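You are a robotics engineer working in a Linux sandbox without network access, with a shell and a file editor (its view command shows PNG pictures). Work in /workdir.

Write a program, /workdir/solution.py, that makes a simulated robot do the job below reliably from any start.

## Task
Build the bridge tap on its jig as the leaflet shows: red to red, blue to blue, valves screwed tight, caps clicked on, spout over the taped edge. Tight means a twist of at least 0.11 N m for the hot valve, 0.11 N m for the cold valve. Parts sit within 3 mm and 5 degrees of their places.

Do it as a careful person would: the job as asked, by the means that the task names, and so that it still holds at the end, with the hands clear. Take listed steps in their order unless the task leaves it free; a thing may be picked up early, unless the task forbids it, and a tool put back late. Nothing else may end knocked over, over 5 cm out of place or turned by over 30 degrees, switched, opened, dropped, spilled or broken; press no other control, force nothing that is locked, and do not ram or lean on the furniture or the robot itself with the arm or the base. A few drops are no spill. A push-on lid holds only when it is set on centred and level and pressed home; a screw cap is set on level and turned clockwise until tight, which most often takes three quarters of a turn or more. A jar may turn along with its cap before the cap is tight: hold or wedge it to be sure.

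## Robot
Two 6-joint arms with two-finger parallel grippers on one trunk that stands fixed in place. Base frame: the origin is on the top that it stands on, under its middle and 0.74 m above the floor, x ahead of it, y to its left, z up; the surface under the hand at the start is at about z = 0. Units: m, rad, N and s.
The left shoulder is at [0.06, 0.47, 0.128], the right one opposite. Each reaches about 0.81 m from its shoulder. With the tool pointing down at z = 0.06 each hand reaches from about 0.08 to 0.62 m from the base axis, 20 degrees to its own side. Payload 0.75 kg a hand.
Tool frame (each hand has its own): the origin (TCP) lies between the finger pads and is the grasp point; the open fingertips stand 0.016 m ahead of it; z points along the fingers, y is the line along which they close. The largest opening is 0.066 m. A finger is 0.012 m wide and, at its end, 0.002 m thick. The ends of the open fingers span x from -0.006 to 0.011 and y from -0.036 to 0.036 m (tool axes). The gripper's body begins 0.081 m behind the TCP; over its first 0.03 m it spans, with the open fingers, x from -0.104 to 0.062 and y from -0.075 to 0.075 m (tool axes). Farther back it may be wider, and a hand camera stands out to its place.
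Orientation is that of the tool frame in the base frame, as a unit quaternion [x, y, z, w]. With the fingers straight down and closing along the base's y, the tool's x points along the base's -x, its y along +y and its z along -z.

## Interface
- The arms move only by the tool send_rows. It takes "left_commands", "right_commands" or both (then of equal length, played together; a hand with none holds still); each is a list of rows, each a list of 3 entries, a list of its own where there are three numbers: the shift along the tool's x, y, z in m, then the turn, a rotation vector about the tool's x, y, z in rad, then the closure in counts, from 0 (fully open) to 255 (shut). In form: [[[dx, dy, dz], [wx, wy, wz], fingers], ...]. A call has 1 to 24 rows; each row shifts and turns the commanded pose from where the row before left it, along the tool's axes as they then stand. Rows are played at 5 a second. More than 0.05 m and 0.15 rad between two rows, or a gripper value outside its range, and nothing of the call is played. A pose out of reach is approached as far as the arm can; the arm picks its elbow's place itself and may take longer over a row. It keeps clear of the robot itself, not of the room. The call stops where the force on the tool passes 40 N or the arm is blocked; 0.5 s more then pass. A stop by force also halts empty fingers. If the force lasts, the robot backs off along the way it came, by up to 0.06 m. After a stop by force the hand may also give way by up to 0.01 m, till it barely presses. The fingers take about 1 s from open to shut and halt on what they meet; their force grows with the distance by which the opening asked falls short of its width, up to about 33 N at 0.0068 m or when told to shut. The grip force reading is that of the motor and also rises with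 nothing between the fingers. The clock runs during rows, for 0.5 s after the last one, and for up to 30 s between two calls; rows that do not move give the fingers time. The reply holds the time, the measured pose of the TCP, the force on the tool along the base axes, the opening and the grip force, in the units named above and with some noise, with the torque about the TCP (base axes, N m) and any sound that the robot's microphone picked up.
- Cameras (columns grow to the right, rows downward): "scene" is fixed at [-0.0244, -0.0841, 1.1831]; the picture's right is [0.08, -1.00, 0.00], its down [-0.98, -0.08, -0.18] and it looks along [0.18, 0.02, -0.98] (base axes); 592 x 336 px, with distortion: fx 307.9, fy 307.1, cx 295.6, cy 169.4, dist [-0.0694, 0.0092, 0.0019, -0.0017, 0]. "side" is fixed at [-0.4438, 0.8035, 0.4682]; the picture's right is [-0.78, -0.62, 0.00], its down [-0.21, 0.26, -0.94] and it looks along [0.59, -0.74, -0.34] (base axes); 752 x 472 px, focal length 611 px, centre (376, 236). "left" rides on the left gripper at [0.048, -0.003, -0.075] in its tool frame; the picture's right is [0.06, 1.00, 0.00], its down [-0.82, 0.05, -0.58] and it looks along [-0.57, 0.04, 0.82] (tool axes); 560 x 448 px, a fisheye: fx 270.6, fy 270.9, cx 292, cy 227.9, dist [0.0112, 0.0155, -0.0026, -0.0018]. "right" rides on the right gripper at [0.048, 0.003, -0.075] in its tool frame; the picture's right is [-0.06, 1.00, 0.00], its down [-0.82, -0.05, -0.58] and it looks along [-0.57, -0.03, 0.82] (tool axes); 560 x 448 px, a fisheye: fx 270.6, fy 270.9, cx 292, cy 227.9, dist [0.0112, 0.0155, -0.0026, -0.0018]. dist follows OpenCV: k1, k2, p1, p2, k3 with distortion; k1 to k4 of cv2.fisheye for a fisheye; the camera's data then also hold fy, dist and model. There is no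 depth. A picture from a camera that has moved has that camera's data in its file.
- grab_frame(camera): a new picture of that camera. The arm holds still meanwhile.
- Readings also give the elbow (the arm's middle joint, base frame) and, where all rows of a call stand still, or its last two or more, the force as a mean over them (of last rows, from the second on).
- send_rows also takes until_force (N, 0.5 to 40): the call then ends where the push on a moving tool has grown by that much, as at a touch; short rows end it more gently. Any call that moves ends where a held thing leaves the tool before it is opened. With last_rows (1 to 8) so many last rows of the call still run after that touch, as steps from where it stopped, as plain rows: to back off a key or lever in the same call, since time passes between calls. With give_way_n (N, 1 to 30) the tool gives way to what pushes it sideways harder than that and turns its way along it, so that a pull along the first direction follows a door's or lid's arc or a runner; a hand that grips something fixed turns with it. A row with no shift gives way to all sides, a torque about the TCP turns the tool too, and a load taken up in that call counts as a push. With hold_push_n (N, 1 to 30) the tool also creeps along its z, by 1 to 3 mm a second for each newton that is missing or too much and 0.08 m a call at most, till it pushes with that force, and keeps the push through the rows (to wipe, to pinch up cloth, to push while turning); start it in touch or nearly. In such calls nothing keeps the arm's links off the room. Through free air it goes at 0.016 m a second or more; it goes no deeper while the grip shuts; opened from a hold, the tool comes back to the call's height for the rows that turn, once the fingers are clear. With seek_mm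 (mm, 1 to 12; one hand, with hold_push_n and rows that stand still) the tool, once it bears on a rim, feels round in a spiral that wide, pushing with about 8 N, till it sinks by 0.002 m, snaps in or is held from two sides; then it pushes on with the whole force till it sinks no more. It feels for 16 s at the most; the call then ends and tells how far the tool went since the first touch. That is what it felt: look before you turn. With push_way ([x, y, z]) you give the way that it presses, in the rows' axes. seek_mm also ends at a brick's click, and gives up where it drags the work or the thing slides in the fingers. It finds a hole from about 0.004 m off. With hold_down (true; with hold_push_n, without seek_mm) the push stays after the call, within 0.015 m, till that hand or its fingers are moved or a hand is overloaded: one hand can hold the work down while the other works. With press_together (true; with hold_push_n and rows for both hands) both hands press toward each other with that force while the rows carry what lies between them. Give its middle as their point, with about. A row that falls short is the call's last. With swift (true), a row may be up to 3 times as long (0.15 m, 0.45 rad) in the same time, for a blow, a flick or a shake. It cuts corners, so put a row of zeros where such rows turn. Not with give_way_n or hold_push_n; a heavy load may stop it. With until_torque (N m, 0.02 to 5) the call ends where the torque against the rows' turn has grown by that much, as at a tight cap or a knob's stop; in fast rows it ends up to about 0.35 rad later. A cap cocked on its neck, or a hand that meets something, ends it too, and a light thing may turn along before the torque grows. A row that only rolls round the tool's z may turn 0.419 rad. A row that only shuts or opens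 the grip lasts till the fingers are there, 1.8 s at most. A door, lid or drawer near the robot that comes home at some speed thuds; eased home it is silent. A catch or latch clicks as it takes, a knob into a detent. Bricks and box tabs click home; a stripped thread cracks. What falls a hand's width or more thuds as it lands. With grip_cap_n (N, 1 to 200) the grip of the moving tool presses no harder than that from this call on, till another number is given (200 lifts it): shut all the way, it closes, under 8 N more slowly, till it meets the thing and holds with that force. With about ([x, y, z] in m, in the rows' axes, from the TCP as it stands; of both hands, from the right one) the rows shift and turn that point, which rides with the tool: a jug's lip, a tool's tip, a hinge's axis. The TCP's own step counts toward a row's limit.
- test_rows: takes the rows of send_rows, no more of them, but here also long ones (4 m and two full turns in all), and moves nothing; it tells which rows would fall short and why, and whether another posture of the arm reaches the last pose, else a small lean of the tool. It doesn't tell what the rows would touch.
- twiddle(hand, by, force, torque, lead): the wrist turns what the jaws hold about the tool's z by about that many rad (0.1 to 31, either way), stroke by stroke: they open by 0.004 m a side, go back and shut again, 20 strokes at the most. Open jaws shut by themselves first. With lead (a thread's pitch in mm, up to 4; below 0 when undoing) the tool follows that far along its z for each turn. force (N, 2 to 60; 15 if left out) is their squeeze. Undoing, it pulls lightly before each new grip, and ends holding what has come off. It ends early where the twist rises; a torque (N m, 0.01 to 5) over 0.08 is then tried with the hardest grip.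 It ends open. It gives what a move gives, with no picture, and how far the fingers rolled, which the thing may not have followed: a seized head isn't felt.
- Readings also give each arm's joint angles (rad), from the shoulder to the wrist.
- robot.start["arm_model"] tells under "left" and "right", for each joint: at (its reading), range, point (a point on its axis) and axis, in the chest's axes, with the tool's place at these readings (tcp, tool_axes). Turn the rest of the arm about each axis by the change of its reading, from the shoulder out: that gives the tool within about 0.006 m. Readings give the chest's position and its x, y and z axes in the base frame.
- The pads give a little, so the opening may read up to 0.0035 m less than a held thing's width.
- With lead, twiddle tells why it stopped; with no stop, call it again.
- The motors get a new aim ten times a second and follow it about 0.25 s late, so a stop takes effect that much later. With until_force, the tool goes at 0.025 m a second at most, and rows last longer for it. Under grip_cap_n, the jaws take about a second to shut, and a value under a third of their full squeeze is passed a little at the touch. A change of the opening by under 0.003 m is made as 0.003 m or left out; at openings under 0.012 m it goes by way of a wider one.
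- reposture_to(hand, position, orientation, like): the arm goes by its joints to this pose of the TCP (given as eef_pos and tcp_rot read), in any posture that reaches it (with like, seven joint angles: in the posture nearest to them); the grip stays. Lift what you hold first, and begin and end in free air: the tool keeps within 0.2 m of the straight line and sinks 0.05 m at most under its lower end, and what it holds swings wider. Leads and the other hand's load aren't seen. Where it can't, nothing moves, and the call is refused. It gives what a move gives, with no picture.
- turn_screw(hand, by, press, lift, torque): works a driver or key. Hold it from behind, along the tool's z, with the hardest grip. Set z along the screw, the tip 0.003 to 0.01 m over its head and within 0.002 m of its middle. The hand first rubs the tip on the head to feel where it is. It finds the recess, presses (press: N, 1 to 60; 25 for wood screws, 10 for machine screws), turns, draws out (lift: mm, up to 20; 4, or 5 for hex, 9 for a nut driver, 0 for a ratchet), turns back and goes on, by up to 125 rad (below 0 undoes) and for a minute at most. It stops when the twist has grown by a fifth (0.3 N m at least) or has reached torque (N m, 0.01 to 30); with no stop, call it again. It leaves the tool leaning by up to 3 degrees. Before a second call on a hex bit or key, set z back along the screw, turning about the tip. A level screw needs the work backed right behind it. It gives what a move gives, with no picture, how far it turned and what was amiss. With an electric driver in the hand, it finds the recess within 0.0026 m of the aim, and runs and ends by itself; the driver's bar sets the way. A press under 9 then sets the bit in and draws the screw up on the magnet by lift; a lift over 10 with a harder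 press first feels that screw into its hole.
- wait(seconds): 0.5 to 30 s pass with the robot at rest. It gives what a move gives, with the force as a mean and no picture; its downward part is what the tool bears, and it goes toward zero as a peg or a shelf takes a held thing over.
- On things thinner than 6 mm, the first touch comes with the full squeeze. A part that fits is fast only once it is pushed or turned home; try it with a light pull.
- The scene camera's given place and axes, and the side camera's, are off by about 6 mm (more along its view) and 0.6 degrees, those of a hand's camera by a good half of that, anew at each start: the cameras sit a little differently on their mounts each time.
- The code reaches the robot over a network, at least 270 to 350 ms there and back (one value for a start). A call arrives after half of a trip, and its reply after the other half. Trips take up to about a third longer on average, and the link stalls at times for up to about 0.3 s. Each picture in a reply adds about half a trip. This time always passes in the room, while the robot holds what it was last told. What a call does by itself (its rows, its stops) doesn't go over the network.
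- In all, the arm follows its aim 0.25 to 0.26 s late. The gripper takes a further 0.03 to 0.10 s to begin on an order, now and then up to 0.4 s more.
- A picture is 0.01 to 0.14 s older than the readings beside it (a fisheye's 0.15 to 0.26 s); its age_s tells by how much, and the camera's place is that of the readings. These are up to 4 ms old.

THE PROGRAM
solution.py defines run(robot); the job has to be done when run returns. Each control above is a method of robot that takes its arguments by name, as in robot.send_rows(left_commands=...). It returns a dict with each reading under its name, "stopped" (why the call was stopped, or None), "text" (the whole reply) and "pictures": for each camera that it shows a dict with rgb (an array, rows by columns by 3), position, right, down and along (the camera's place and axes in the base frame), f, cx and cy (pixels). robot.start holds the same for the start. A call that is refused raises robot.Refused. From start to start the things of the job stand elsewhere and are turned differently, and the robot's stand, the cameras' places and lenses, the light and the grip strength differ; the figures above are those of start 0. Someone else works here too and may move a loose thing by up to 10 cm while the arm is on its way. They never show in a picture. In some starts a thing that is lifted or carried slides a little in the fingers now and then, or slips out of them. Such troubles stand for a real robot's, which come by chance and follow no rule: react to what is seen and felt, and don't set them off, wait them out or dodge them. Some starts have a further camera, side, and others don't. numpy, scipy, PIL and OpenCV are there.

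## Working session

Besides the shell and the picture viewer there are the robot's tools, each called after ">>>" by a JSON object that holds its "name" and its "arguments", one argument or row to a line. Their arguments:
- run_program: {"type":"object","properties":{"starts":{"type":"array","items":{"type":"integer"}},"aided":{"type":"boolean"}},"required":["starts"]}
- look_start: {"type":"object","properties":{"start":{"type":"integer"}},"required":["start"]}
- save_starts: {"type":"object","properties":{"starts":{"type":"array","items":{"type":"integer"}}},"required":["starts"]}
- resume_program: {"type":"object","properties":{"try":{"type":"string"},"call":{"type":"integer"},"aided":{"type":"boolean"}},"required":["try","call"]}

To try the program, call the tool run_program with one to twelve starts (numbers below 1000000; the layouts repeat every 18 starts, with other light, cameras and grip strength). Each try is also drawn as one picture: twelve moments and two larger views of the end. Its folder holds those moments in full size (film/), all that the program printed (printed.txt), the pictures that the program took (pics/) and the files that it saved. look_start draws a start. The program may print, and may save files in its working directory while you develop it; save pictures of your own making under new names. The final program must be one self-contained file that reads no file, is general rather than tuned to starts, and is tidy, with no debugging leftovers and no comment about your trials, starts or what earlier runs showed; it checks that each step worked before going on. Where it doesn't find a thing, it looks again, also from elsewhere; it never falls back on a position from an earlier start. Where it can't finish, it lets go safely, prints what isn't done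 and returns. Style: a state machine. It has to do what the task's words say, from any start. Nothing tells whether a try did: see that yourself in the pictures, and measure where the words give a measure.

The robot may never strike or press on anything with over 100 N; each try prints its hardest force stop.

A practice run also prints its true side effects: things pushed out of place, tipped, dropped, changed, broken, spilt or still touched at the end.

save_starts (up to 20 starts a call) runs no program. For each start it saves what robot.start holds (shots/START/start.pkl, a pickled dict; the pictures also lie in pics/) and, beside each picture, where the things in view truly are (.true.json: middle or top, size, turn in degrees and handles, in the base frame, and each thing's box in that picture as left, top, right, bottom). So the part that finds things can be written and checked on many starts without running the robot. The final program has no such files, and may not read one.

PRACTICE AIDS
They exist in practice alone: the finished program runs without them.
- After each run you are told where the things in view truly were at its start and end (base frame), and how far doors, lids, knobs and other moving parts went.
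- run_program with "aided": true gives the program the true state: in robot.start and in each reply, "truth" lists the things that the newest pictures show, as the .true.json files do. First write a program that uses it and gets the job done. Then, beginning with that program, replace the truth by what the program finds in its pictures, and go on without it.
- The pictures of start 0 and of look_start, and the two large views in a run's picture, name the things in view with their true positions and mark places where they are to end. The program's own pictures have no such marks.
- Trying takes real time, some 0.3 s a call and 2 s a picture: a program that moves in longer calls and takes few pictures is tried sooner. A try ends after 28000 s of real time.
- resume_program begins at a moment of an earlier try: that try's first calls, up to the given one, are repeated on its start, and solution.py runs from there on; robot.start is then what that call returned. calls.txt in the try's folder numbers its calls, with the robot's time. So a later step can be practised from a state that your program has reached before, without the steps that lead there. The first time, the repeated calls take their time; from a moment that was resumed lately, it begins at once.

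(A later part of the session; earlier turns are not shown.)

```bash
cd /workdir && cat src/i_grasp.py src/h_sight.py
```

```text
# ---------------------------------------------------------------- choosing a hand, a grasp and a way

PINCH = np.array([0.0032, 0.0, 0.012])
PLAY_ROOMS = {0.015: 0.0, 0.008: 1.0, 0.004: 3.0, -0.003: 12.0}
STAND_OFF = 0.045
RELAY_PRICE, DEAD_END_PRICE = 3.0, 40.0
HEAVY_REACH = 0.47


class Pinch:
    """A way to hold a part: across its axis, at a height where it is that wide (mm).

    The fingers come from one of the azimuths, tilted off the axis by one of the tilts, each of which has a price.
    Putting the part on its seat with this hold has a further price.
    The grips are the tool's poses in the part's frame, by tilt, by the side that the camera is on, and by azimuth."""

    def __init__(self, height, width, tilts, azimuths=range(0, 360, 15), seating=0.0):
        self.height, self.width, self.seating = height * MM, width * MM, seating
        self.prices = np.array(list(tilts.values()))[:, None] + [0, 0.3]
        places = {tilt: UP * MM * (height + 4 * (height < 12 and tilt < 90) * np.sin(tilt * DEG)) for tilt in tilts}
        self.grips = np.array([[[tool_pose(place, azimuth * DEG, tilt * DEG, roll) @ frame(-PINCH) for azimuth in azimuths]
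                                for roll in (0, np.pi)] for tilt, place in places.items()])


FLAT_TILTS = {0: 0.0, 10: 0.1, 20: 0.5, 30: 1.5, 40: 4.0}
TOPPLED_TILTS = {40: 0.5, 45: 0.0, 50: 0.3, 90: 0.0, 130: 0.3, 135: 0.0, 140: 0.5, 170: 0.1}
TIPPING_TILTS = dict.fromkeys(range(122, 138, 2), 0.0)
PINCHES = {
    FLANGE: [Pinch(6, 50, FLAT_TILTS)],
    BODY: [Pinch(75, 31, {0: 0.0, 10: 0.1, 20: 0.3, 30: 0.7, 40: 2.0, 50: 3.5})],
    VALVE: [Pinch(23, 21, {45: 0.0, 55: 0.3, 65: 1.0, 90: 0.0, 105: 0.3, 120: 0.6, 135: 1.0}),
            Pinch(46, 7.8, {60: 4.0, 75: 3.5, 90: 3.0, 105: 3.5, 120: 4.0}, range(0, 360, 8), np.inf)],
    SHROUD: [Pinch(9, 32, FLAT_TILTS)],
    HANDLE: [Pinch(8.5, 21, {0: 0.0, 10: 0.1, 20: 1.5}, range(45, 360, 90))],
    CAP: [Pinch(7, 19, FLAT_TILTS)],
    RING: [Pinch(6, 31, FLAT_TILTS)],
    SPOUT: [Pinch(52, 21, {45: 1.0, 55: 0.3, 65: 0.0, 75: 0.0}, range(0, 360, 10))]}
RIGHTING_PINCHES = {
    FLANGE: Pinch(6, 50, TIPPING_TILTS, seating=np.inf),
    BODY: Pinch(79, 31, TOPPLED_TILTS, seating=8),
    SHROUD: Pinch(9, 32, TOPPLED_TILTS, seating=8),
    HANDLE: Pinch(7.5, 58, TIPPING_TILTS, range(0, 360, 90), np.inf),
    CAP: Pinch(6, 19, TOPPLED_TILTS, seating=8),
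    SPOUT: Pinch(105, 21, {45: 0.6, 55: 0.2, 65: 0.0, 75: 0.0, 90: 0.0}, (90, 270))}


def grasp_prices(hand, part, pinch, pose, rise=0.04, hosts=()):
    """Prices by play room and grip for a part at a pose, from which it is lifted by the rise; infinite where it won't do.

    A play room below 0 stands for the least one, with the fingers allowed to brush what is next to the part."""
    room = hand.room
    tools = pose @ pinch.grips.reshape(-1, 4, 4)
    joints = hand.joints_for(np.array([tools, shift(z=rise) @ tools, tools @ shift(z=-STAND_OFF)]))
    margin = joint_margin(joints).min(0)
    good = np.nonzero((margin > 0.01) & (tools[:, 2, 2] < -0.2) & (np.ptp(joints, axis=0).max(1) < 0.8))[0]
    alone = Room()
    alone.put(part, part.kind.pieces, pose)
    good = good[hand.gaps(joints[0, good], pinch.width + max(PLAY_ROOMS), room=alone) > 0]
    prices = np.full((len(PLAY_ROOMS), len(tools)), np.inf)
    strain = (part.kind is BODY) * np.square((wrist_reach(joints[0]) - HEAVY_REACH).clip(0) / 0.035)
    for k, (play_room, extra) in enumerate(PLAY_ROOMS.items()):
        opening, clear = pinch.width + play_room, good
        for i in (0, 2):
            clear = clear[hand.gaps(joints[i, clear], opening, without=[part]) > 0]
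        gaps = np.min([hand.gaps(joints[i, clear], opening, without=(part, "table", *hosts)) for i in (0, 1)], axis=0)
        prices[k, clear] = (2.5 * np.exp(-margin[clear] / 0.12) + 3 * np.exp(-gaps / 0.006) + np.where(gaps > 0, extra, np.inf)
                            + np.abs(joints[0, clear]) @ [0, 0, 0, 0.2, 0, 0.1] + 12 * np.square(tools[clear, 2, 1])
                            + strain[clear])
        if prices.min() < 2:
            break
    return prices.reshape(-1, *pinch.grips.shape[:3])


class Move:
    """One hand takes a part with one grip and sets it at a goal; the part's symmetry makes that the other grip there."""

    def __init__(self, hand, kind, pinch, taking, setting, goal, final=True):
        start, end = taking.min(0), setting.min(0)
        if kind.symmetry == 2 * np.pi:
            start = end = np.maximum(start, end)
        totals = start.min(2) + end.min(2) + pinch.prices
        index = np.unravel_index(totals.argmin(), totals.shape)
        first, last = (*index, start[index].argmin()), (*index, end[index].argmin())
        self.hand, self.pinch, self.goal, self.price, self.final = hand, pinch, goal, totals[index], final
        self.grip, self.goal_grip = pinch.grips[first], pinch.grips[last]
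        self.opening, self.goal_opening = (pinch.width + max(list(PLAY_ROOMS)[prices[(slice(None), *at)].argmin()], 0.004)
                                           for prices, at in ((taking, first), (setting, last)))


def cheapest(moves):
    return min(moves, key=lambda move: move.price)


def upside_down(pose):
    return lean_of(pose) > 135 * DEG


def resting_poses(part):
    """Ways to set a part down. One that is upside down goes on its side, or on its rim so that it tips the right way up."""
    kind = part.kind
    stances = [stance for stance in kind.stances if kind is SPOUT or not kind.toppled(stance)]
    if upside_down(part.pose):
        stances = [kind.resting(ON_RIM if kind in (FLANGE, HANDLE) else LYING)]
    turns = [range(0, 360 if abs(stance[2, 2]) < 0.5 else max(round(kind.symmetry / DEG), 1), 45) for stance in stances]
    return [about_z(yaw * DEG) @ stance for stance, yaws in zip(stances, turns) for yaw in yaws]


def free_spots(room, part):
    """Poses on the table with room all round, those between the arms first."""
    poses = np.array([frame(spot) @ rest for spot in grid((0.1, 0.52), (-0.35, 0.35), 0.035)
                      for rest in resting_poses(part)]).reshape(-1, 4, 4)
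    points = part.kind.balls[:, :3] @ poses[:, :3, :3].transpose(0, 2, 1) + poses[:, None, :3, 3]
    gaps = room.gaps(np.dstack([points, np.zeros(points.shape[:2])]), (part, "table"))
    far = np.hypot(poses[:, 0, 3] - 0.06, np.abs(poses[:, 1, 3]) + 0.47)
    return [poses[i] for i in np.argsort(far - 2 * gaps) if gaps[i] > (0.045 if upside_down(part.pose) else 0.022)]


def over(pose, seat, reach=0.012):
    return length(pose[:2, 3] - seat[:2, 3]) < reach


def plan_move(hands, part, seat, entry, hosts):
    """The next move for a part: onto its seat, or else to a spot from which a hand can bring it there."""
    kind, near = part.kind, hosts if over(part.pose, seat) else ()
    pinches = PINCHES[kind] + ([RIGHTING_PINCHES[kind]] if kind.toppled(part.pose) and kind in RIGHTING_PINCHES else [])
    taking = {(hand, pinch): grasp_prices(hand, part, pinch, part.pose, hosts=near) for hand in hands for pinch in pinches}
    seating = {(hand, pinch): grasp_prices(hand, part, pinch, seat, entry + 0.03, hosts) + pinch.seating
               for hand, pinch in taking if np.isfinite(pinch.seating)}

    def onto_seat(prices):
        return cheapest(Move(hand, kind, pinch, prices[hand, pinch], seating[hand, pinch], seat) for hand, pinch in seating)

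    best = onto_seat(taking)
    least = RELAY_PRICE + sum(min((prices.min((0, 3)) + pinch.prices).min() for (_, pinch), prices in table.items())
                              for table in (taking, seating))
    ways = [way for way, prices in taking.items() if np.isfinite(prices).any()]
    for count, spot in enumerate(free_spots(hands[0].room, part)[:400] if best.price > least + 1 else ()):
        there = {(hand, pinch): grasp_prices(hand, part, pinch, spot) for hand, pinch in {*ways, *seating}}
        first = cheapest(Move(hand, kind, pinch, taking[hand, pinch], there[hand, pinch], spot, False) for hand, pinch in ways)
        first.price += RELAY_PRICE + (0 if upside_down(part.pose) else min(onto_seat(there).price, DEAD_END_PRICE))
        best = cheapest([best, first])
        if best.price < least + 1.5 + 0.03 * count:
            break
    if not np.isfinite(best.price):
        raise Trouble(f"no hand can bring the {kind.name} to its place")
    return best


def plan_descent(hands, place, opening):
    """A hand that reaches a place with its fingers straight down, its pose there, and a shift that takes it clear."""
    plans = []
    for hand in hands:
        outward = np.arctan2(*(place - hand.linkage.shoulder)[1::-1])
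        for swing in (0, -25 * DEG, 25 * DEG):
            goal = tool_pose(place, outward + swing)
            for back, up in ((0, 0.055), (0.02, 0.05), (0.04, 0.04), (0.05, 0.025), (0.06, 0.012)):
                way_out = frame(turn(UP * (outward + swing)) @ [-back, 0, up])
                path = hand.line(shift(z=0.006) @ goal, way_out @ goal, 0.005)
                margin, gap = joint_margin(path).min(), hand.gaps(path, opening).min()
                if margin > 0 and gap > 0:
                    plans.append((min(margin, 0.3) + 10 * min(gap, 0.005) - back - 0.1 * abs(swing), hand, goal, way_out))
    if not plans:
        raise Trouble("no hand reaches the part from above")
    return max(plans, key=lambda plan: plan[0])[1:]


# ---------------------------------------------------------------- measuring a part whose place is roughly known

def doubt_about(pivot, pose, shifts, turns):
    """A covariance in a shape's own frame, from standard deviations along and about the axes of a pivot."""
    matrix = carry(inverse(pose) @ pivot)
    return matrix @ spread(np.array(shifts), np.array(turns)) @ matrix.T


def search_shape(view, shape, guess, doubt, radius, starts=None, screens=()):
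    """The best fit of a shape near a guess in the camera's frame, sliding it up to so many pixels first."""
    screens = [*view.screens, *screens]
    hits = [hit for start in starts or [guess] for hit in slide_shape(view, shape, start, radius, 2, screens)]
    fits = [fit_shape(view, shape, guess, doubt, start, (5, 3.5, 2.5, 1.5, 1.2), screens)
            for _, start in sorted(hits, key=lambda hit: -hit[0])[:3]]
    return max(fits, key=lambda fit: fit.score - 0.004 * fit.surprise ** 2, default=Fit(guess))


def sight_resting(view, part, stray=8):
    """Fits a part that rests on the table or on its board; gives its pose in the base frame and the fit."""
    kind, back = part.kind, inverse(view.pose)
    pivot = frame(apply(part.pose, kind.middle))
    lean, rise = (4, 2) if kind.toppled(part.pose) or kind in (VALVE, SPOUT) else (0.3, 0.7)
    doubt = doubt_about(pivot, part.pose, (stray, stray, rise), (lean, lean, 8))
    yaws = np.array([-2, -1, 0, 1, 2] if kind.symmetry or lean > 1 else [0]) * 0.004 / kind.span
    starts = [back @ pivot @ about_z(yaw) @ inverse(pivot) @ part.pose for yaw in yaws]
    fit = search_shape(view, kind.shape, back @ part.pose, doubt, 2.5 * stray * MM / view.pixel_size(part.middle), starts)
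    return view.pose @ fit.pose, fit


def sight_held(view, hand, kind, held, screens):
    """Fits the part between the fingers, where it may have slid or swung; gives its pose in the tool's frame and the fit."""
    back, down, fits = inverse(hand.mount), -hand.pose[2, :3] * [1, 0, 1], []
    for slid in (0, 0.006, 0.012):
        guess = frame(slid * down) @ held
        doubt = doubt_about(frame(PINCH), guess, (2.5, 0.6, 2.5), (1.5, 5, 3))
        starts = [back @ frame(PINCH) @ about_y(angle * DEG) @ frame(-PINCH) @ guess for angle in (-10, -5, 0, 5, 10)]
        fits.append(search_shape(view, kind.shape, back @ guess, doubt, 18, starts, screens))
    fit = max(fits, key=lambda fit: fit.score - 0.004 * fit.surprise ** 2 + 0.04 * (fit is fits[0]))
    return hand.mount @ fit.pose, fit


def sight_assembly(view, shape, pose, site, screens=()):
    """Fits the jig with what is on it; gives its pose in the base frame as seen from here, and the fit."""
    doubt = doubt_about(site, pose, (1.2, 1.2, 0.8), (0.15, 0.15, 0.15))
    fit = search_shape(view, shape, inverse(view.pose) @ pose, doubt, 6, screens=screens)
    return view.pose @ fit.pose, fit


def sight_seated(view, kind, seat, rises, screens):
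    """Fits a part that is on its seat, or stuck above it by one of the rises; gives its pose in the base frame and the fit."""
    back = inverse(view.pose)
    yaws = {VALVE: (-20, 0, 20), HANDLE: range(-40, 45, 10), SPOUT: range(-12, 13, 4)}.get(kind, (0,))
    doubt = doubt_about(seat, seat, (0.7, 0.7, 4), (2, 2, 0.5 if kind is BODY else 10))
    fits = [search_shape(view, kind.shape, back @ shift(z=rise) @ seat, doubt, 4,
                         [back @ shift(z=rise) @ seat @ about_z(yaw * DEG) for yaw in yaws], screens) for rise in rises]
    fit = max(fits, key=lambda fit: fit.score - 0.004 * fit.surprise ** 2 + 0.08 * (fit is fits[0]))
    return view.pose @ fit.pose, fit
```

```bash
cd /workdir && cat src/f_hand.py src/e_arm.py
```

```text
# ---------------------------------------------------------------- one hand: calibration, moving, looking

JOINT_PLAY = np.array([2.0, 21.0, 6.5, 1.8, 3.3, 1.3]) * 1e-3
JOINT_JERK = np.array([2.0, 3.5, 3.5, 2.0, 2.2, 2.5]) * 1e-3
JOINT_SETS = [[j for j in range(6) if bits >> j & 1] for bits in range(64)]
EASE = 0.6
ERROR_SPREAD = np.array([8, 8, 8, 60, 35, 40, 3, 3, 5, 5, 5, 5, 1.5, 1.5, 2, 4, 4, 1]) * 1e-3
JOINT_SWEEP = np.array([0.5, 0.5, 0.4, 0.2, 0.22, 0.15])
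RAISE = np.array([0, 1.0, 0, 0, 0, 0])
TRAVEL_GAP = 0.022
STILL = [[0.0, 0.0, 0.0], [0.0, 0.0, 0.0]]


class Trouble(Exception):
    """A step did not go as planned."""


def way_length(stretches):
    return np.linalg.norm(np.diff(sum(stretches, []), axis=0) * JOINT_SWEEP, axis=1).sum()


class Hand:
    """An arm with its gripper and camera. Poses given to it and taken from it are true ones, in the base frame.

    The errors are six joint offsets, a twist of the camera on its mount and a twist of the arm's foot.
    The lead is how far each motor's aim lies ahead of its joint, within the play that friction leaves."""

    def __init__(self, robot, side, room):
        self.robot, self.side, self.room = robot, side, room
        self.reply = {name: value for name, value in robot.start.items() if name != "pictures"}
        self.linkage = Linkage(robot.start["arm_model"][side], np.array(robot.start["chest position"]))
        self.joints = self.read_joints()
        self.given_mount = inverse(self.linkage.forward(self.joints)) @ View(robot.start["pictures"][side]).told
        self.errors = np.zeros(18)
        self.lead = np.zeros(6)
        self.closure = 0
        self.load = []
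        self.sounds = []

    def read(self, name):
        return np.array(self.reply[f"{self.side}_{name}"], float)

    def read_joints(self):
        """The joint angles as read, refined by the finer reading of the tool's place."""
        joints = np.delete(self.read("joint angles"), 2)
        places = self.linkage.links(joints + np.vstack([np.zeros(6), 1e-6 * np.eye(6)]))[2]
        return joints + np.linalg.pinv((places[1:] - places[0]).T / 1e-6, rcond=0.1) @ (self.read("eef_pos") - places[0])

    def foot(self, errors):
        return frame(self.linkage.shoulder) @ nudge(errors[12:]) @ frame(-self.linkage.shoulder)

    def pose_at(self, joints, errors=None):
        errors = self.errors if errors is None else errors
        return self.foot(errors) @ self.linkage.forward(joints + errors[:6])

    def camera_at(self, joints, errors):
        return self.pose_at(joints, errors) @ self.given_mount @ nudge(errors[6:12])

    def joints_for(self, pose):
        return self.linkage.solve(inverse(self.foot(self.errors)) @ pose) - self.errors[:6]

    @property
    def pose(self):
        return self.pose_at(self.joints)

    @property
    def mount(self):
        return self.given_mount @ nudge(self.errors[6:12])

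    @property
    def opening(self):
        return float(self.read("grip_width"))

    def gaps(self, joints, opening, load=(), without=(), room=None):
        """How far the arm, the hand and its load stay from the room and from the upper arm, for rows of joint angles."""
        elbow, wrist, place, axes = self.linkage.links(joints + self.errors[:6])
        local = np.vstack([hand_balls(opening), *load])
        hand = local[:, :3] @ axes.transpose(0, 2, 1) + place[:, None]
        forearm = np.stack([elbow + share * (wrist - elbow) for share in np.linspace(0, 1, 7)], 1)
        upper = np.stack([elbow + share * (self.linkage.shoulder - elbow) for share in (0.2, 0.4, 0.6, 0.8)], 1)
        own = np.linalg.norm(hand[:, :, None] - upper[:, None], axis=3).min(2) - local[:, 3] - 0.055
        centres = apply(self.foot(self.errors), np.concatenate([hand, forearm, upper[:, :2]], 1))
        radii = np.broadcast_to(np.r_[local[:, 3], np.full(9, 0.036)], centres.shape[:2])
        return np.minimum((room or self.room).gaps(np.dstack([centres, radii]), without), own.min(1))

    @property
    def play(self):
        return JOINT_PLAY * [1, min(0.1 + 2.4 * abs(wrist_reach(self.joints)), 1), 1, 1, 1, 1]

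    def call(self, control, aim=None, **arguments):
        """Uses one of the robot's controls and takes in the readings; gives the reason of a stop, or None."""
        aim = self.joints + self.lead if aim is None else aim
        try:
            self.reply = getattr(self.robot, control)(**arguments)
        except self.robot.Refused as refusal:
            raise Trouble(f"the robot refused a call: {refusal}") from refusal
        self.sounds.append(str(self.reply.get("heard", "")))
        self.joints = self.read_joints()
        aim = self.joints if self.reply["stopped"] or "hold_push_n" in arguments else aim
        self.lead = np.clip(aim - self.joints, -self.play, self.play)
        return self.reply["stopped"]

    def send(self, rows, aim=None, **options):
        return self.call("send_rows", aim, **{f"{self.side}_commands": [[*row, self.closure] for row in rows]}, **options)

    def follow(self, path, rest=1, **options):
        """Plays joint angles, one set a row, each motor aiming ahead by its play; then eases the aim off."""
        play, first = self.play, self.joints
        aims, lead, last = [self.joints + self.lead], self.lead, self.joints
        for joints in path:
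            share = np.minimum(np.abs(joints - last) / (0.05 * play + 3e-4), 1) ** 2
            lead, last = lead + share * (np.sign(joints - last) * play - lead), joints
            aims.append(joints + lead)
        if rest:
            lead = np.clip(lead, -EASE * play, EASE * play)
            aims += [aims[-1]] * rest + [last + lead]
        steps = [aims[0]]
        for aim in aims[1:]:
            step = twist_of(inverse(self.linkage.forward(steps[-1])) @ self.linkage.forward(aim))
            count = int(max(length(step[:3]) / 0.044, length(step[3:]) / 0.14)) + 1
            steps += list(np.linspace(steps[-1], aim, count + 1)[1:])
        poses = [self.linkage.forward(aim) for aim in steps]
        rows = [twist_of(inverse(a) @ b).reshape(2, 3).tolist() for a, b in zip(poses, poses[1:])]
        for chunk in np.array_split(np.arange(len(rows)), (len(rows) + 23) // 24):
            stop = self.send([rows[i] for i in chunk], steps[chunk[-1] + 1], **options)
            if stop:
                return stop
        self.lead = np.where((self.joints - first) * np.sign(last - first) > 2.5e-3, lead, self.lead)
        return None

    def line(self, start, goal, step):
        """Joint angles along a straight line of the tool."""
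        way = twist_of(inverse(start) @ goal)
        count = int(max(length(way[:3]) / step, length(way[3:]) / min(5 * step, 0.12))) + 1
        return np.array([self.joints_for(start @ nudge(way * (i + 1) / count)) for i in range(count)])

    def glide(self, goal, step=0.02, **options):
        path = self.line(self.pose, goal, step)
        if joint_margin(path[-1]) < -0.06 or np.abs(np.diff(np.vstack([self.joints, path]), axis=0)).max() > 0.8:
            raise Trouble(f"the {self.side} arm cannot go straight to its goal")
        return self.follow(path, **options)

    def back_off(self, distance, way=None):
        """Draws back along the fingers, or another way, as far as the joints allow."""
        way = -self.pose[:3, 2] if way is None else way
        goal = frame(distance * way) @ self.pose
        for _ in range(3):
            path = self.line(self.pose, goal, 0.012)
            jumps = np.abs(np.diff(np.vstack([self.joints, path]), axis=0)).max(1)
            path = path[np.cumsum((joint_margin(path) < -0.06) | (jumps > 0.8)) == 0]
            if not len(path) or self.follow(path) or (self.pose_at(path[-1]) - self.pose)[:3, 3] @ way < 0.006:
                break

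    def leg(self, start, end, step):
        """Joint angles from start to end, so many that no part of the hand moves much more than the step."""
        travel = length((end - start) * JOINT_SWEEP)
        return np.linspace(start, end, int(travel / step) + 2)

    def route(self, goal, care):
        """Corners of a way to these joint angles that keeps clear of the room, the farther the more care, or None."""
        ends = np.array([self.joints, goal])
        end_gaps = self.gaps(ends, self.opening, self.load)

        def free(a, b):
            joints = self.leg(a, b, 0.012)
            away = np.linalg.norm((joints[:, None] - ends) * JOINT_SWEEP, axis=2)
            needed = np.minimum((np.minimum(end_gaps * care, end_gaps) - 1.5 * MM + 0.08 * care * away).min(1), TRAVEL_GAP * care)
            return joint_margin(joints[1:-1]).min(initial=0) >= min(joint_margin(ends).min(), 0) and bool(
                (self.gaps(joints, self.opening, self.load) >= needed).all())

        def ways_out(end):
            pose = self.pose_at(end)
            lifted = [self.joints_for(shift(z=rise) @ pose) for rise in (0.04, 0.09, 0.16)]
            lifted += [self.joints_for(pose @ shift(z=-back)) for back in (0.04, 0.09)]
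            firsts = [[]] + [[joints] for joints in lifted if joint_margin(joints) > 0 and free(end, joints)]
            raised = [first + [(first or [end])[0] - angle * RAISE] for first in firsts for angle in (0.15, 0.35, 0.6)]
            return firsts + [way for way in raised if joint_margin(way[-1]) > 0 and free(([end] + way)[-2], way[-1])]

        if free(*ends):
            return list(ends)
        outs, ins = ways_out(ends[0]), ways_out(ends[1])
        ways = [([ends[0], *out], [], [*into[::-1], ends[1]]) for out in outs for into in ins]
        chance = np.random.default_rng(len(ways))
        detours = [(out, [(out[-1] + into[0]) / 2 - 0.3 * RAISE + chance.normal(size=6) * [0.4, 0.4, 0.4, 0.5, 0.4, 1.0]], into)
                   for out, _, into in (ways[i] for i in chance.integers(len(ways), size=200))]
        for out, via, into in sorted(ways, key=way_length) + sorted(detours, key=way_length):
            middle = [out[-1], *via, into[0]]
            if all(joint_margin(joints) > 0 for joints in via) and all(map(free, middle, middle[1:])):
                return out + via + into
        return None

    def way_to(self, goal):
        joints = self.joints_for(goal)
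        cares = (1.0, 0.6, 0.35) if joint_margin(joints) > -0.03 else ()
        return next(filter(None, (self.route(joints, care) for care in cares)), None)

    def travel(self, goal, rest=1):
        """Goes to a pose on a free way, starting and ending gently."""
        corners = self.way_to(goal)
        if corners is None:
            raise Trouble(f"the {self.side} arm finds no free way")
        path = []
        for start, end in zip(corners, corners[1:]):
            shares = np.linspace(0, 1, len(self.leg(start, end, 0.036)) + 1)[1:]
            path += list(start + (shares - 0.09 * np.sin(2 * np.pi * shares))[:, None] * (end - start))
        stop = self.follow(path, rest)
        if stop or length(self.pose[:3, 3] - goal[:3, 3]) > 0.03:
            raise Trouble(f"the {self.side} arm did not arrive ({stop or 'it fell short'})")

    def correction(self, goal, point, tolerance):
        """The joint changes that bring a point of the tool nearest to where the goal has it. A joint jerks as it
        breaks free, so only those move that do more good than harm. The tolerance is in mm and degrees."""
        weights = 1 / (np.array(tolerance)[[0, 0, 1, 2, 2, 3]] * ([MM] * 3 + [DEG] * 3))

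        def miss(joints):
            pose = self.pose_at(joints)
            return weights * np.r_[apply(goal, point) - apply(pose, point), turn_vector(goal[:3, :3] @ pose[:3, :3].T)]

        error = miss(self.joints)
        slopes = np.stack([(error - miss(self.joints + 1e-6 * way)) / 1e-6 for way in np.eye(6)], 1)
        best, least = np.zeros(6), error @ error - 0.5
        for moved in JOINT_SETS[1:]:
            change = np.zeros(6)
            change[moved] = np.linalg.lstsq(slopes[:, moved], error, rcond=None)[0]
            cost = np.square(error - slopes @ change).sum() + np.square(slopes * JOINT_JERK)[:, moved].sum()
            if cost < least:
                best, least = change, cost
        return best

    def settle(self, goal, point, tolerance, tries=4):
        """Corrects what friction has left; gives what is still missing at that point of the tool."""
        for _ in range(tries):
            change = self.correction(goal, point, tolerance)
            count = int(length(change * JOINT_SWEEP) / 0.005) + 1
            if not change.any() or self.follow(np.linspace(self.joints, self.joints + change, count + 1)[1:]):
                break
        return apply(goal, point) - apply(self.pose, point)

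    def roll(self, angle, step, **options):
        """Turns the tool about its own axis, by a step a row."""
        count = int(np.ceil(abs(angle) / step - 1e-6))
        for chunk in np.array_split(np.arange(count), (count + 23) // 24) if count > 0 else ():
            stop = self.send([[[0.0, 0.0, 0.0], [0.0, 0.0, angle / count]]] * len(chunk), **options)
            if stop:
                return stop
        return None

    def press(self, force, **options):
        """Pushes straight down with a force; that leaves the shoulder's aim at the low end of its play."""
        self.send([STILL] * 7, hold_push_n=force, push_way=(-self.pose[2, :3]).tolist(), **options)
        self.lead = self.play * RAISE

    def relax(self):
        """Brings the motors' aims back to where the joints stand, so that the hand does not plunge when it lets go."""
        step = inverse(self.linkage.forward(self.joints + self.lead)) @ self.linkage.forward(self.joints)
        self.send([twist_of(step).reshape(2, 3).tolist()], self.joints)

    def set_opening(self, width, **options):
        self.closure = int(np.clip(round(255 * (1 - width / FULL_OPENING)), 0, 255))
        return self.send([STILL], **options)

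    def look(self):
        """A new picture of the hand's camera, with the fingers' roots blanked out."""
        view = View(self.robot.grab_frame(camera=self.side)["pictures"][self.side])
        view.joints, view.opening, view.pose = self.joints, self.opening, self.pose @ self.mount
        view.screens = [(finger_shape(self.opening + FINGER_SHADE), inverse(self.mount))]
        blank = np.zeros(view.usable.shape, np.uint8)
        for sign in (1, -1):
            corners = np.array([(x, sign * (y + self.opening / MM / 2), z) for x, z in FINGER_ROOT for y in (2, 17, 32, 50)])
            pixels = view.project(apply(inverse(self.mount), corners * MM))
            cv2.fillConvexPoly(blank, cv2.convexHull(np.rint(pixels).astype(np.int32)), 1)
        view.usable &= blank == 0
        return view


FINGER_SHADE = -0.4 * MM
FINGER_ROOT = [(21, -37), (28, -42), (31, -52), (25, -70), (-25, -48), (-25, -70)]


# ---------------------------------------------------------------- the arm's geometry and the room

JOINT_LOW = np.array([-3.0, -1.75, 0.38, -2.3, 0.25, -2.97])
JOINT_HIGH = np.array([3.0, 1.17, 2.7, 2.3, 2.14, 2.97])
UPPER_ARM = np.array([0.0595, 0.0, 0.3])
FOREARM = 0.3
WRIST_TO_TOOL = 0.1998
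FULL_OPENING = 0.066
FINGERS_DOWN = np.diag([-1.0, 1.0, -1.0, 1.0])


def spins(angles, axis):
    matrices = np.zeros((len(angles), 3, 3))
    a, b = (axis + 1) % 3, (axis + 2) % 3
    matrices[:, axis, axis] = 1
    matrices[:, a, a] = matrices[:, b, b] = np.cos(angles)
    matrices[:, b, a] = np.sin(angles)
    matrices[:, a, b] = -matrices[:, b, a]
    return matrices


class Linkage:
    """One six-joint arm, elbow up."""

    def __init__(self, model, chest):
        self.shoulder = np.array(model["point"][1]) + chest
        self.sense = np.sign(model["axis"][0][2])

    def links(self, joints):
        """Elbow, wrist, tool place and tool axes for rows of joint angles."""
        q = np.atleast_2d(joints).T
        axes = spins(self.sense * q[0], 2) @ spins(q[1], 1)
        elbow = self.shoulder + axes @ UPPER_ARM
        axes = axes @ spins(q[2], 1)
        wrist = elbow + FOREARM * axes[:, :, 2]
        axes = axes @ spins(self.sense * q[3], 2) @ spins(q[4], 1) @ spins(self.sense * q[5], 2)
        return elbow, wrist, wrist + WRIST_TO_TOOL * axes[:, :, 2], axes

    def forward(self, joints):
        _, _, place, axes = self.links(joints)
        return frame(place[0], axes[0])

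    def solve(self, pose):
        """Joint angles for a tool pose, or for an array of them; a pose out of reach gives a straight elbow."""
        poses = pose.reshape(-1, 4, 4)
        x, y, z = (poses[:, :3, 3] - WRIST_TO_TOOL * poses[:, :3, 2] - self.shoulder).T
        upper, crook = length(UPPER_ARM), np.arctan2(UPPER_ARM[0], UPPER_ARM[2])
        bend = np.arccos(np.clip((x * x + y * y + z * z - upper ** 2 - FOREARM ** 2) / (2 * upper * FOREARM), -1, 1))
        lean = np.arctan2(np.hypot(x, y), z) - np.arctan2(FOREARM * np.sin(bend), upper + FOREARM * np.cos(bend))
        swing = np.arctan2(y, x)
        rest = (spins(swing, 2) @ spins(lean + bend, 1)).transpose(0, 2, 1) @ poses[:, :3, :3]
        joints = [self.sense * swing, lean - crook, bend + crook, self.sense * np.arctan2(rest[:, 1, 2], rest[:, 0, 2]),
                  np.arccos(np.clip(rest[:, 2, 2], -1, 1)), self.sense * np.arctan2(rest[:, 2, 1], -rest[:, 2, 0])]
        return np.stack(joints, 1).reshape(*pose.shape[:-2], 6)


def wrist_reach(joints):
    """How far the wrist is out from the shoulder, on the level."""
    lean, bend = joints[..., 1], joints[..., 2]
    return UPPER_ARM[0] * np.cos(lean) + UPPER_ARM[2] * np.sin(lean) + FOREARM * np.sin(lean + bend)


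def joint_margin(joints):
    """The angle that is left to the nearest joint limit, or till the wrist comes over the shoulder."""
    return np.minimum(np.minimum(joints - JOINT_LOW, JOINT_HIGH - joints).min(-1), (wrist_reach(joints) - 0.07) / FOREARM)


def tool_pose(place, yaw, tilt=0.0, roll=0.0):
    """Fingers down, then tilted to point toward the yaw's way; with no roll the camera is on the side behind."""
    return frame(place) @ about_z(yaw) @ about_y(-tilt) @ FINGERS_DOWN @ about_z(roll)


def hand_balls(opening):
    """Balls (x, y, z, radius) that fill the hand, in the tool's frame."""
    half = opening / MM / 2
    balls = [(52, 0, -80, 15), (30, 0, -85, 16), (-78, 0, -120, 30), (-48, 0, -122, 20), (0, 0, -135, 42), (0, 0, -170, 36)]
    for sign in (1, -1):
        balls += [(x, sign * (half + y), z, r) for x, y, z, r in (
            (6, 1.5, 13.5, 2.5), (0, 1.5, 13.5, 2.5), (7, 4, 6, 3.5), (-1.5, 4, 6, 3.5), (7, 6.5, -3, 5), (-3, 6.5, -3, 5),
            (8, 10, -16, 7), (-6, 10, -16, 7), (9, 14, -32, 10), (-8, 14, -32, 10), (14, 17, -52, 13), (-10, 17, -52, 14),
            (0, 18, -70, 18))]
        balls += [(x, sign * y, -98, 19) for x in (-14, 14) for y in (25, 57)]
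    balls = np.array(balls)
    balls[:, 3] += 0.04 * (13.5 - balls[:, 2]).clip(0, 110)
    return balls * MM


class Room:
    """Obstacles by their owners: boxes and cylinders, each as a pose, half sizes and whether it is round."""

    def __init__(self):
        self.things = {}

    def put(self, owner, pieces, pose=np.eye(4)):
        self.things[owner] = [(inverse(pose @ place), half, is_round) for place, half, is_round in pieces]

    def drop(self, owner):
        self.things.pop(owner, None)

    def gaps(self, balls, without=(), horizon=0.05):
        """The least distance to any obstacle, up to the horizon, for each row of balls."""
        least = np.full(len(balls), horizon)
        if not len(balls):
            return least
        middles = balls[:, :, :3].mean(1)
        spans = (np.linalg.norm(balls[:, :, :3] - middles[:, None], axis=2) + balls[:, :, 3]).max(1)
        for piece in (piece for owner, pieces in self.things.items() if owner not in without for piece in pieces):
            near = distance_to(piece, middles) - spans < least
            least[near] = np.minimum(least[near], (distance_to(piece, balls[near, :, :3]) - balls[near, :, 3]).min(1))
        return least


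def distance_to(piece, points):
    back, half, is_round = piece
    local = np.abs(apply(back, points))
    if is_round:
        local[..., 0], local[..., 1] = np.hypot(local[..., 0], local[..., 1]), 0
    out = local - half
    return np.sqrt(np.square(np.maximum(out, 0)).sum(-1)) + np.minimum(out.max(-1), 0)
```

```bash
cd /workdir && cat dev/aided.py dev/mk.sh dev/mkres.py dev/snap.py dev/tr1.py dev/topple.py dev/show.py; cat dev/p13.py dev/p14.py dev/p15.py; ls runs/019_start63; wc -l runs/019_start63/trace.txt
```

```text
def truth_near(job, kind, point):
    T = [t for t in job.robot.truth or [] if KINDS.get(t['name']) is kind]
    return min(T, key=lambda t: length(np.array(t['centre'][:2]) - point[:2]), default=None)
class DevJob(Job):
    def calibrate(self):
        r = super().calibrate()
        say('jig', self.jig[:3, 3] * 1e3, *[h.errors * 1e3 for h in self.hands]); say('furniture', {k: (v[:2, 3] * 1e3, round(heading(v) / DEG)) for k, v in self.furniture.items()})
        return r
    def take_stock(self, sightings, level):
        super().take_stock(sightings, level)
        for p in sightings:
            t = truth_near(self, p.kind, p.middle); d = length(np.array(t['centre'][:2]) - p.middle[:2]) * 1e3 if t else 999
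            say(f'  #{LOG[-1]["n"]} SEEN {p.kind.name} {p.colour} {p.middle * 1e3} lean {lean_of(p.pose) / DEG:.0f} merit {p.merit:.2f}', 'kept' if p in self.parts else 'ignored', 'sure' if p.sure else '',
                '' if not self.robot.truth else f'true {d:.0f} mm {t["name"]} tilt {t["tilt"]}' if d < 30 else 'FALSE')
    def enter(self):
        r = super().enter(); say('  entered', r.__name__, 'depth %.1f' % ((self.step.entry - self.height()) * 1e3), 'lean %.1f' % (angle_between((self.hand.pose @ self.held)[:3, 2], UP) / DEG)); return r
    def let_go(self):
        if self.move.final: say('  foot-seat', twist_of(inverse(self.seat) @ self.hand.pose @ self.held)[:3] * 1e3, 'lean %.1f' % (angle_between((self.hand.pose @ self.held)[:3, 2], UP) / DEG))
        super().let_go()
    def tighten(self):
        n = len(LOG); r = super().tighten(); say('  TIGHTEN', r, [e['r'][self.hand.side + '_wrist_torque'][2] for e in LOG[n:]], self.hand.opening); return r
    def count(self, trouble):
        say('  TROUBLE', trouble); return super().count(trouble)
    def check(self):
        s = self.part.pose; k = self.part.kind; r = super().check(); c = truth_near(self, k, s[:3, 3])
        say('  CHECK', 'seen', SEATED[-1] * U6, r.__name__, *(['TRUTH', c['name'], np.array(c['centre']) * 1e3, c['foot_top_z'], 'yaw', c['yaw'], 'tilt', c['tilt']] if c else []))
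        return r
SEATED = []; _seated = sight_seated
def sight_seated(view, kind, seat, rises, screens):
    pose, fit = _seated(view, kind, seat, rises, screens); SEATED.append(twist_of(inverse(seat) @ pose)); return pose, fit
_find = find_parts
def find_parts(view, spots, kinds, toppled):
    if hasattr(view, 'entry'): view.entry.update(spots=spots, kinds=[k.name for k in kinds], toppled=toppled and toppled.kind.name)
    n = len(LINES); t = time.process_time(); r = _find(view, spots, kinds, toppled); del LINES[n:]
    if hasattr(view, 'entry'): view.entry['fits'] = [dict(name=p.kind.name, pose=inverse(view.pose) @ p.pose, score=p.merit) for p in r]
    say(f'  #{LOG[-1]["n"]} view at', view.pose[:3, 3] * 1e3, len(spots), 'spots', len(kinds), 'kinds', '%.1f s' % (time.process_time() - t)); return r
def run(robot):
    job = resume(robot) if SNAP else DevJob(Spy(robot)); spy_states(job, [s for s in STATES if hasattr(job, s)])
    try: job.run(getattr(job, SNAP[0])) if SNAP else job.run()
    except Exception as e: say(traceback.format_exc()[-700:]); print('ENDED', job.robot.tag, repr(e))
    dump(jig=job.jig)
#!/bin/bash
cd /workdir; cat src/[a-z]_*.py dev/devlog.py dev/truthy.py dev/$1 > solution.py; python3 -m py_compile solution.py
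# usage: mkres.py run start call devfile [state] -> solution.py that resumes from the snapshot taken at that call
import sys,base64,glob; sys.path.insert(0,'/workdir/dev')
from util import *
run,s,call,dev=int(sys.argv[1]),int(sys.argv[2]),int(sys.argv[3]),sys.argv[4]
S=loadrun(run,s)['snaps']
if call not in S: print([(k,v[0]) for k,v in S.items() if abs(k-call)<25]);sys.exit(1)
name,blob=S[call];name=sys.argv[5] if len(sys.argv)>5 else name
src=''.join(open(f).read() for f in sorted(glob.glob('/workdir/src/[a-z]_*.py'))+['/workdir/dev/'+f for f in ['devlog.py','truthy.py',*dev.split('+')]])
src+=f'\nSNAP=({name!r},{base64.b64encode(blob).decode()!r},{call})\n'
open('/workdir/solution.py','w').write(src);compile(src,'s','exec');print('resumes at',name)
import sys; sys.path.insert(0,'/workdir/dev')
from lib import *
import io
def pinches_of(k): return PINCHES[k] + [RIGHTING_PINCHES.get(k)]
class DevJob(Job): pass
def unsnap(data):
    class U(pickle.Unpickler):
        def persistent_load(self, p): return next(k if p[0] == 'kind' else pinches_of(k)[p[2]] for k in PINCHES if k.name == p[1]) if p[0] in ('kind', 'pinch') else None if p[0] == 'robot' else globals()[p[1]]
    return U(io.BytesIO(data)).load()
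def job_at(run,s,call=None,state=None):
    S=loadrun(run,s)['snaps']
    if call is None: return [(k,v[0]) for k,v in S.items() if state in (None,v[0])]
    k=max(k for k in S if k<=call); j=Job.__new__(Job); j.__dict__.update(unsnap(S[k][1])); j.state=S[k][0]; j.call=k; return j
_resume = resume
def resume(robot):
    job = _resume(robot)
    for s in job.steps: s.troubles, s.moves = int(s.kind is HANDLE), 0
    return job
QUEUE = [(0, 0, 106), (7, 0, 106), (5, 0, 90), (9, 0, 90), (5, 1, 90), (10, 0, 90), (5, 'last', 180), (10, 'last', 180)]
class ToppleJob(DevJob):
    target = None
    def choose(self):
        if not QUEUE:
            self.target = None; say('QUEUE DONE'); return None
        self.room.put("table", TABLE_PIECES); self.lost = None
        for part in [part for part in self.parts if not part.sure]: self.forget(part)
        idx, which, self.target = QUEUE.pop(0); self.step = self.steps[idx]; self.step.troubles = 0
        parts = self.loose(self.step)[0]
        parts = [p for p in parts if lean_of(p.pose) < 0.5] if which != 'last' else [p for p in parts if 1 < lean_of(p.pose) < 2]
        if not parts: say('SKIP', idx); return self.choose
        self.step.part = parts[0]
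        return self.plan
    def plan(self):
        part = self.part; kind = part.kind; pinch = RIGHTING_PINCHES[kind]; moves = []
        rest = kind.resting(about_y(self.target * DEG))
        spots = [s @ inverse(resting_poses(part)[0]) for s in free_spots(self.room, part)[:200:7]]
        for hand in self.hands:
            taking = grasp_prices(hand, part, pinch, part.pose)
            for spot in spots[:12]:
                for yaw in range(0, 360, 45):
                    goal = shift(*spot[:2, 3]) @ about_z(yaw * DEG) @ rest
                    moves.append(Move(hand, kind, pinch, taking, grasp_prices(hand, part, pinch, goal), goal, False))
        self.move = cheapest(moves)
        if not np.isfinite(self.move.price): say('NO WAY'); return self.choose
        return self.approach
    def set_down(self):
        part = self.part; super().set_down(); self.step.part = part
        for distance, slant in ((0.3, 0), (0.3, 30), (0.2, 45), (0.17, 10), (0.17, 30)):
            self.step.troubles += 1
            if self.look_at(self.part.middle, distance, slant * DEG, [self.part]):
                self.robot.tag = 'photo:' + self.step.name; self.hand.look()
        self.step.troubles = 0
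        t = truth_near(self, self.part.kind, self.part.middle); say('  NOW', t and (t['name'], t['centre'], t['tilt'], t['yaw']))
        return self.doubt()
_resume = resume
def resume(robot):
    job = _resume(robot); job.__class__ = ToppleJob; job.boards = []; return job
import sys; sys.path.insert(0,'/workdir/dev')
from lib import *
KN={k.name:k for k in PINCHES}
def show(run,s,ns,k=2,full=False,cols=4):
    L=loadrun(run,s)['log'];ims=[]
    for e in L:
        if e['n'] in ns and e['kind']=='pic':
            v=V(e);items=[(KN[f['name']].shape,f['pose']) for f in e['fits'] if f['name'] in KN][:1]
            im=v.rgb.copy() if full or not items else overlay(v,items,k,pad=45)
            im=np.ascontiguousarray(im);cv2.putText(im,f"{s}#{e['n']}",(3,14),0,0.5,(255,255,0),1);ims.append(im)
    return ims
if __name__=='__main__':
    run=int(sys.argv[1]);ims=[];full='full' in sys.argv;cols=next((int(a[1:]) for a in sys.argv if a[0]=='c'),4);k=next((float(a[1:]) for a in sys.argv if a[0]=='k'),2)
    for a in sys.argv[2:]:
        if ':' in a:
            s,ns=a.split(':');ims+=show(run,int(s),[int(n) for n in ns.split(',')],k,full)
    tile(ims,cols)
from lib import *
import collections
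KN={k.name:k for k in PINCHES}
KINDS = {'base flange': FLANGE, 'valve shroud': SHROUD, 'cross handle': HANDLE, 'red index cap': CAP, 'blue index cap': CAP}
def both(v,kind,xy,yaw):
    out=[]
    for st in kind.stances[:2]:
        pose=shift(*xy)@about_z(yaw)@st
        p,f=sight_resting(v,Part(kind,pose),4);out.append(f.score/kind.clarity)
    return out
res=collections.defaultdict(list)
for s in (63,67,71,66,59,61,57,54,55,56,64,68):
    for e in loadrun(15,s)['log']:
        if e['kind']=='pic' and e['tag'].startswith(('approach','examine')) and e['fits']:
            f=e['fits'][0];kind=KN.get(f['name'])
            if kind not in KINDS.values(): continue
            v=V(e);pose=v.pose@f['pose'];T=[t for t in e['truth'] if KINDS.get(t['name']) is kind and length(np.array(t['centre'][:2])-pose[:2,3])<0.015]
            if not T or lean_of(pose)>0.3 or pose[2,3]>0.01: continue
            res[kind.name,e['tag'][:4],T[0]['tilt']>90].append(both(v,kind,pose[:2,3],heading(pose)))
for e,t in pickle.load(open('toppled.pkl','rb')):
    kind=KINDS[t['name']];v=V(e)
    if t['tilt']==180 and not e['tag'].startswith('set_down') and length(v.pose[:3,3]-t['centre'])<0.25:
        yaw=t['yaw']*DEG
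        if kind is HANDLE: yaw=max(np.arange(0,90,6)*DEG,key=lambda y:both(v,kind,np.array(t['centre'][:2])-[0.003,0],y)[1])
        res[kind.name,'phot',True].append(both(v,kind,np.array(t['centre'][:2])-[0.003,0],yaw))
for k in sorted(res):
    a=np.array(res[k]);d=np.sort(a[:,1]-a[:,0]);print(k,len(a),'right score min %.2f mean %.2f'%(a[:,int(k[2])].min(),a[:,int(k[2])].mean()),'over-up',d.round(2) if len(d)<8 else (d[:3].round(2),np.median(d).round(2),d[-4:].round(2)))
from snap import *
import sys
def features(v,part):
    pose=inverse(v.pose)@part.pose;c=Contour(v,part.kind.shape,pose,v.screens)
    off,lev=c.nearest_edges(v,1.5);agree=lev*np.exp(-0.5*(off/0.7)**2)
    hull=cv2.convexHull(c.pixels.astype(np.float32));d=np.array([cv2.pointPolygonTest(hull,tuple(p),True) for p in c.pixels.tolist()])
    mid=v.pixels_of(part.middle);ang=np.arctan2(*(c.pixels-mid).T[::-1]);o=d<1.5
    sec=((ang+np.pi)/(2*np.pi)*12).astype(int)%12
    s=np.array([agree[o&(sec==k)].mean() if (o&(sec==k)).any() else np.nan for k in range(12)])
    m=np.zeros(v.sharp.shape,np.uint8);cv2.fillConvexPoly(m,np.rint(hull).astype(np.int32),1);m=cv2.erode(m,np.ones((5,5),np.uint8))>0
    t=v.tones[m];ring=(cv2.dilate(m.astype(np.uint8),np.ones((19,19),np.uint8))>0)&(cv2.dilate(m.astype(np.uint8),np.ones((11,11),np.uint8))==0);r=v.tones[ring]
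    col=v.rgb[m].astype(float);sat=(col.max(1)-col.min(1))/col.max(1);g=v.ground;gs=(g.max()-g.min())/g.max()
    return np.nanmean(s),np.nanmean(np.sort(s)[:4]),np.percentile(t[:,0],92)/np.median(r[:,0]),np.percentile(sat,15)/gs,c.share,np.isnan(s).sum()
rows=[]
which=sys.argv[1]
if which=='true':
    for e,t in pickle.load(open('toppled.pkl','rb')):
        if t['name']=='valve shroud' and t['tilt']==90 and not e['tag'].startswith('set_down'):
            v=V(e);c=np.array(t['centre'])
            if length(v.pose[:3,3]-c)>0.4: continue
            F=find_parts(v,grid((-0.02,0.02),(-0.02,0.02),0.02)+[*c[:2],0],[SHROUD],Part(SHROUD,np.eye(4)))
            print(e['n'],e['tag'][:5],'%.2f'%length(v.pose[:3,3]-c),[('%.2f lean %.0f d %.0f yaw %.0f'%(p.merit,lean_of(p.pose)/DEG,length(p.middle-c)*1e3,np.arctan2(p.pose[1,2],p.pose[0,2])/DEG),np.round(features(v,p),2)) for p in F[:1]])
else:
    for s in (68,64,57,54):
        L=[e for e in loadrun(15,s)['log'] if e['kind']=='pic' and 'spots' in e and e['cam']!='scene'][-14::2]
        for e in L:
            v=V(e);sp=e['spots'];sp=sp[sp[:,2]==0]
            for p in find_parts(v,sp,[SHROUD],Part(SHROUD,np.eye(4))):
                if lean_of(p.pose)>1 and p.merit>0.5:
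                    t=min(e['truth'],key=lambda t:length(np.array(t['centre'][:2])-p.middle[:2]))
                    print(s,e['n'],e['tag'][:5],'%.2f'%length(v.pose[:3,3]-p.middle),'%.2f lean %.0f'%(p.merit,lean_of(p.pose)/DEG),np.round(features(v,p),2),t['name'],'%.0f'%(length(np.array(t['centre'][:2])-p.middle[:2])*1e3))
from snap import *
class ToppleJob(Job): pass
j=job_at(17,63,332);j.room.put('table',TABLE_PIECES)
for p in j.parts:
    if p.kind is HANDLE and p.middle[0]<0.2: j.place(p,p.pose@shift(z=0.016)@OVERTURNED)
    if p.kind.toppled(p.pose):
        step=[s for s in j.steps if s.kind is p.kind][0];t=time.time()
        m=plan_move(j.hands,p,j.jig@step.seat,step.entry,['jig'])
        print(p.kind.name,round(lean_of(p.pose)/DEG),m.hand.side,'price %.1f'%m.price,m.final,'goal',apply(m.goal,p.kind.middle),round(lean_of(m.goal)/DEG),'take %.0f set %.0f'%(angle_between((p.pose@m.grip)[:3,2],-UP)/DEG,angle_between((m.goal@m.goal_grip)[:3,2],-UP)/DEG),'%.1f s'%(time.time()-t))
calls.txt
film
film.png
log.pkl
pics
printed.txt
solution.py
trace.txt
1026 runs/019_start63/trace.txt
```

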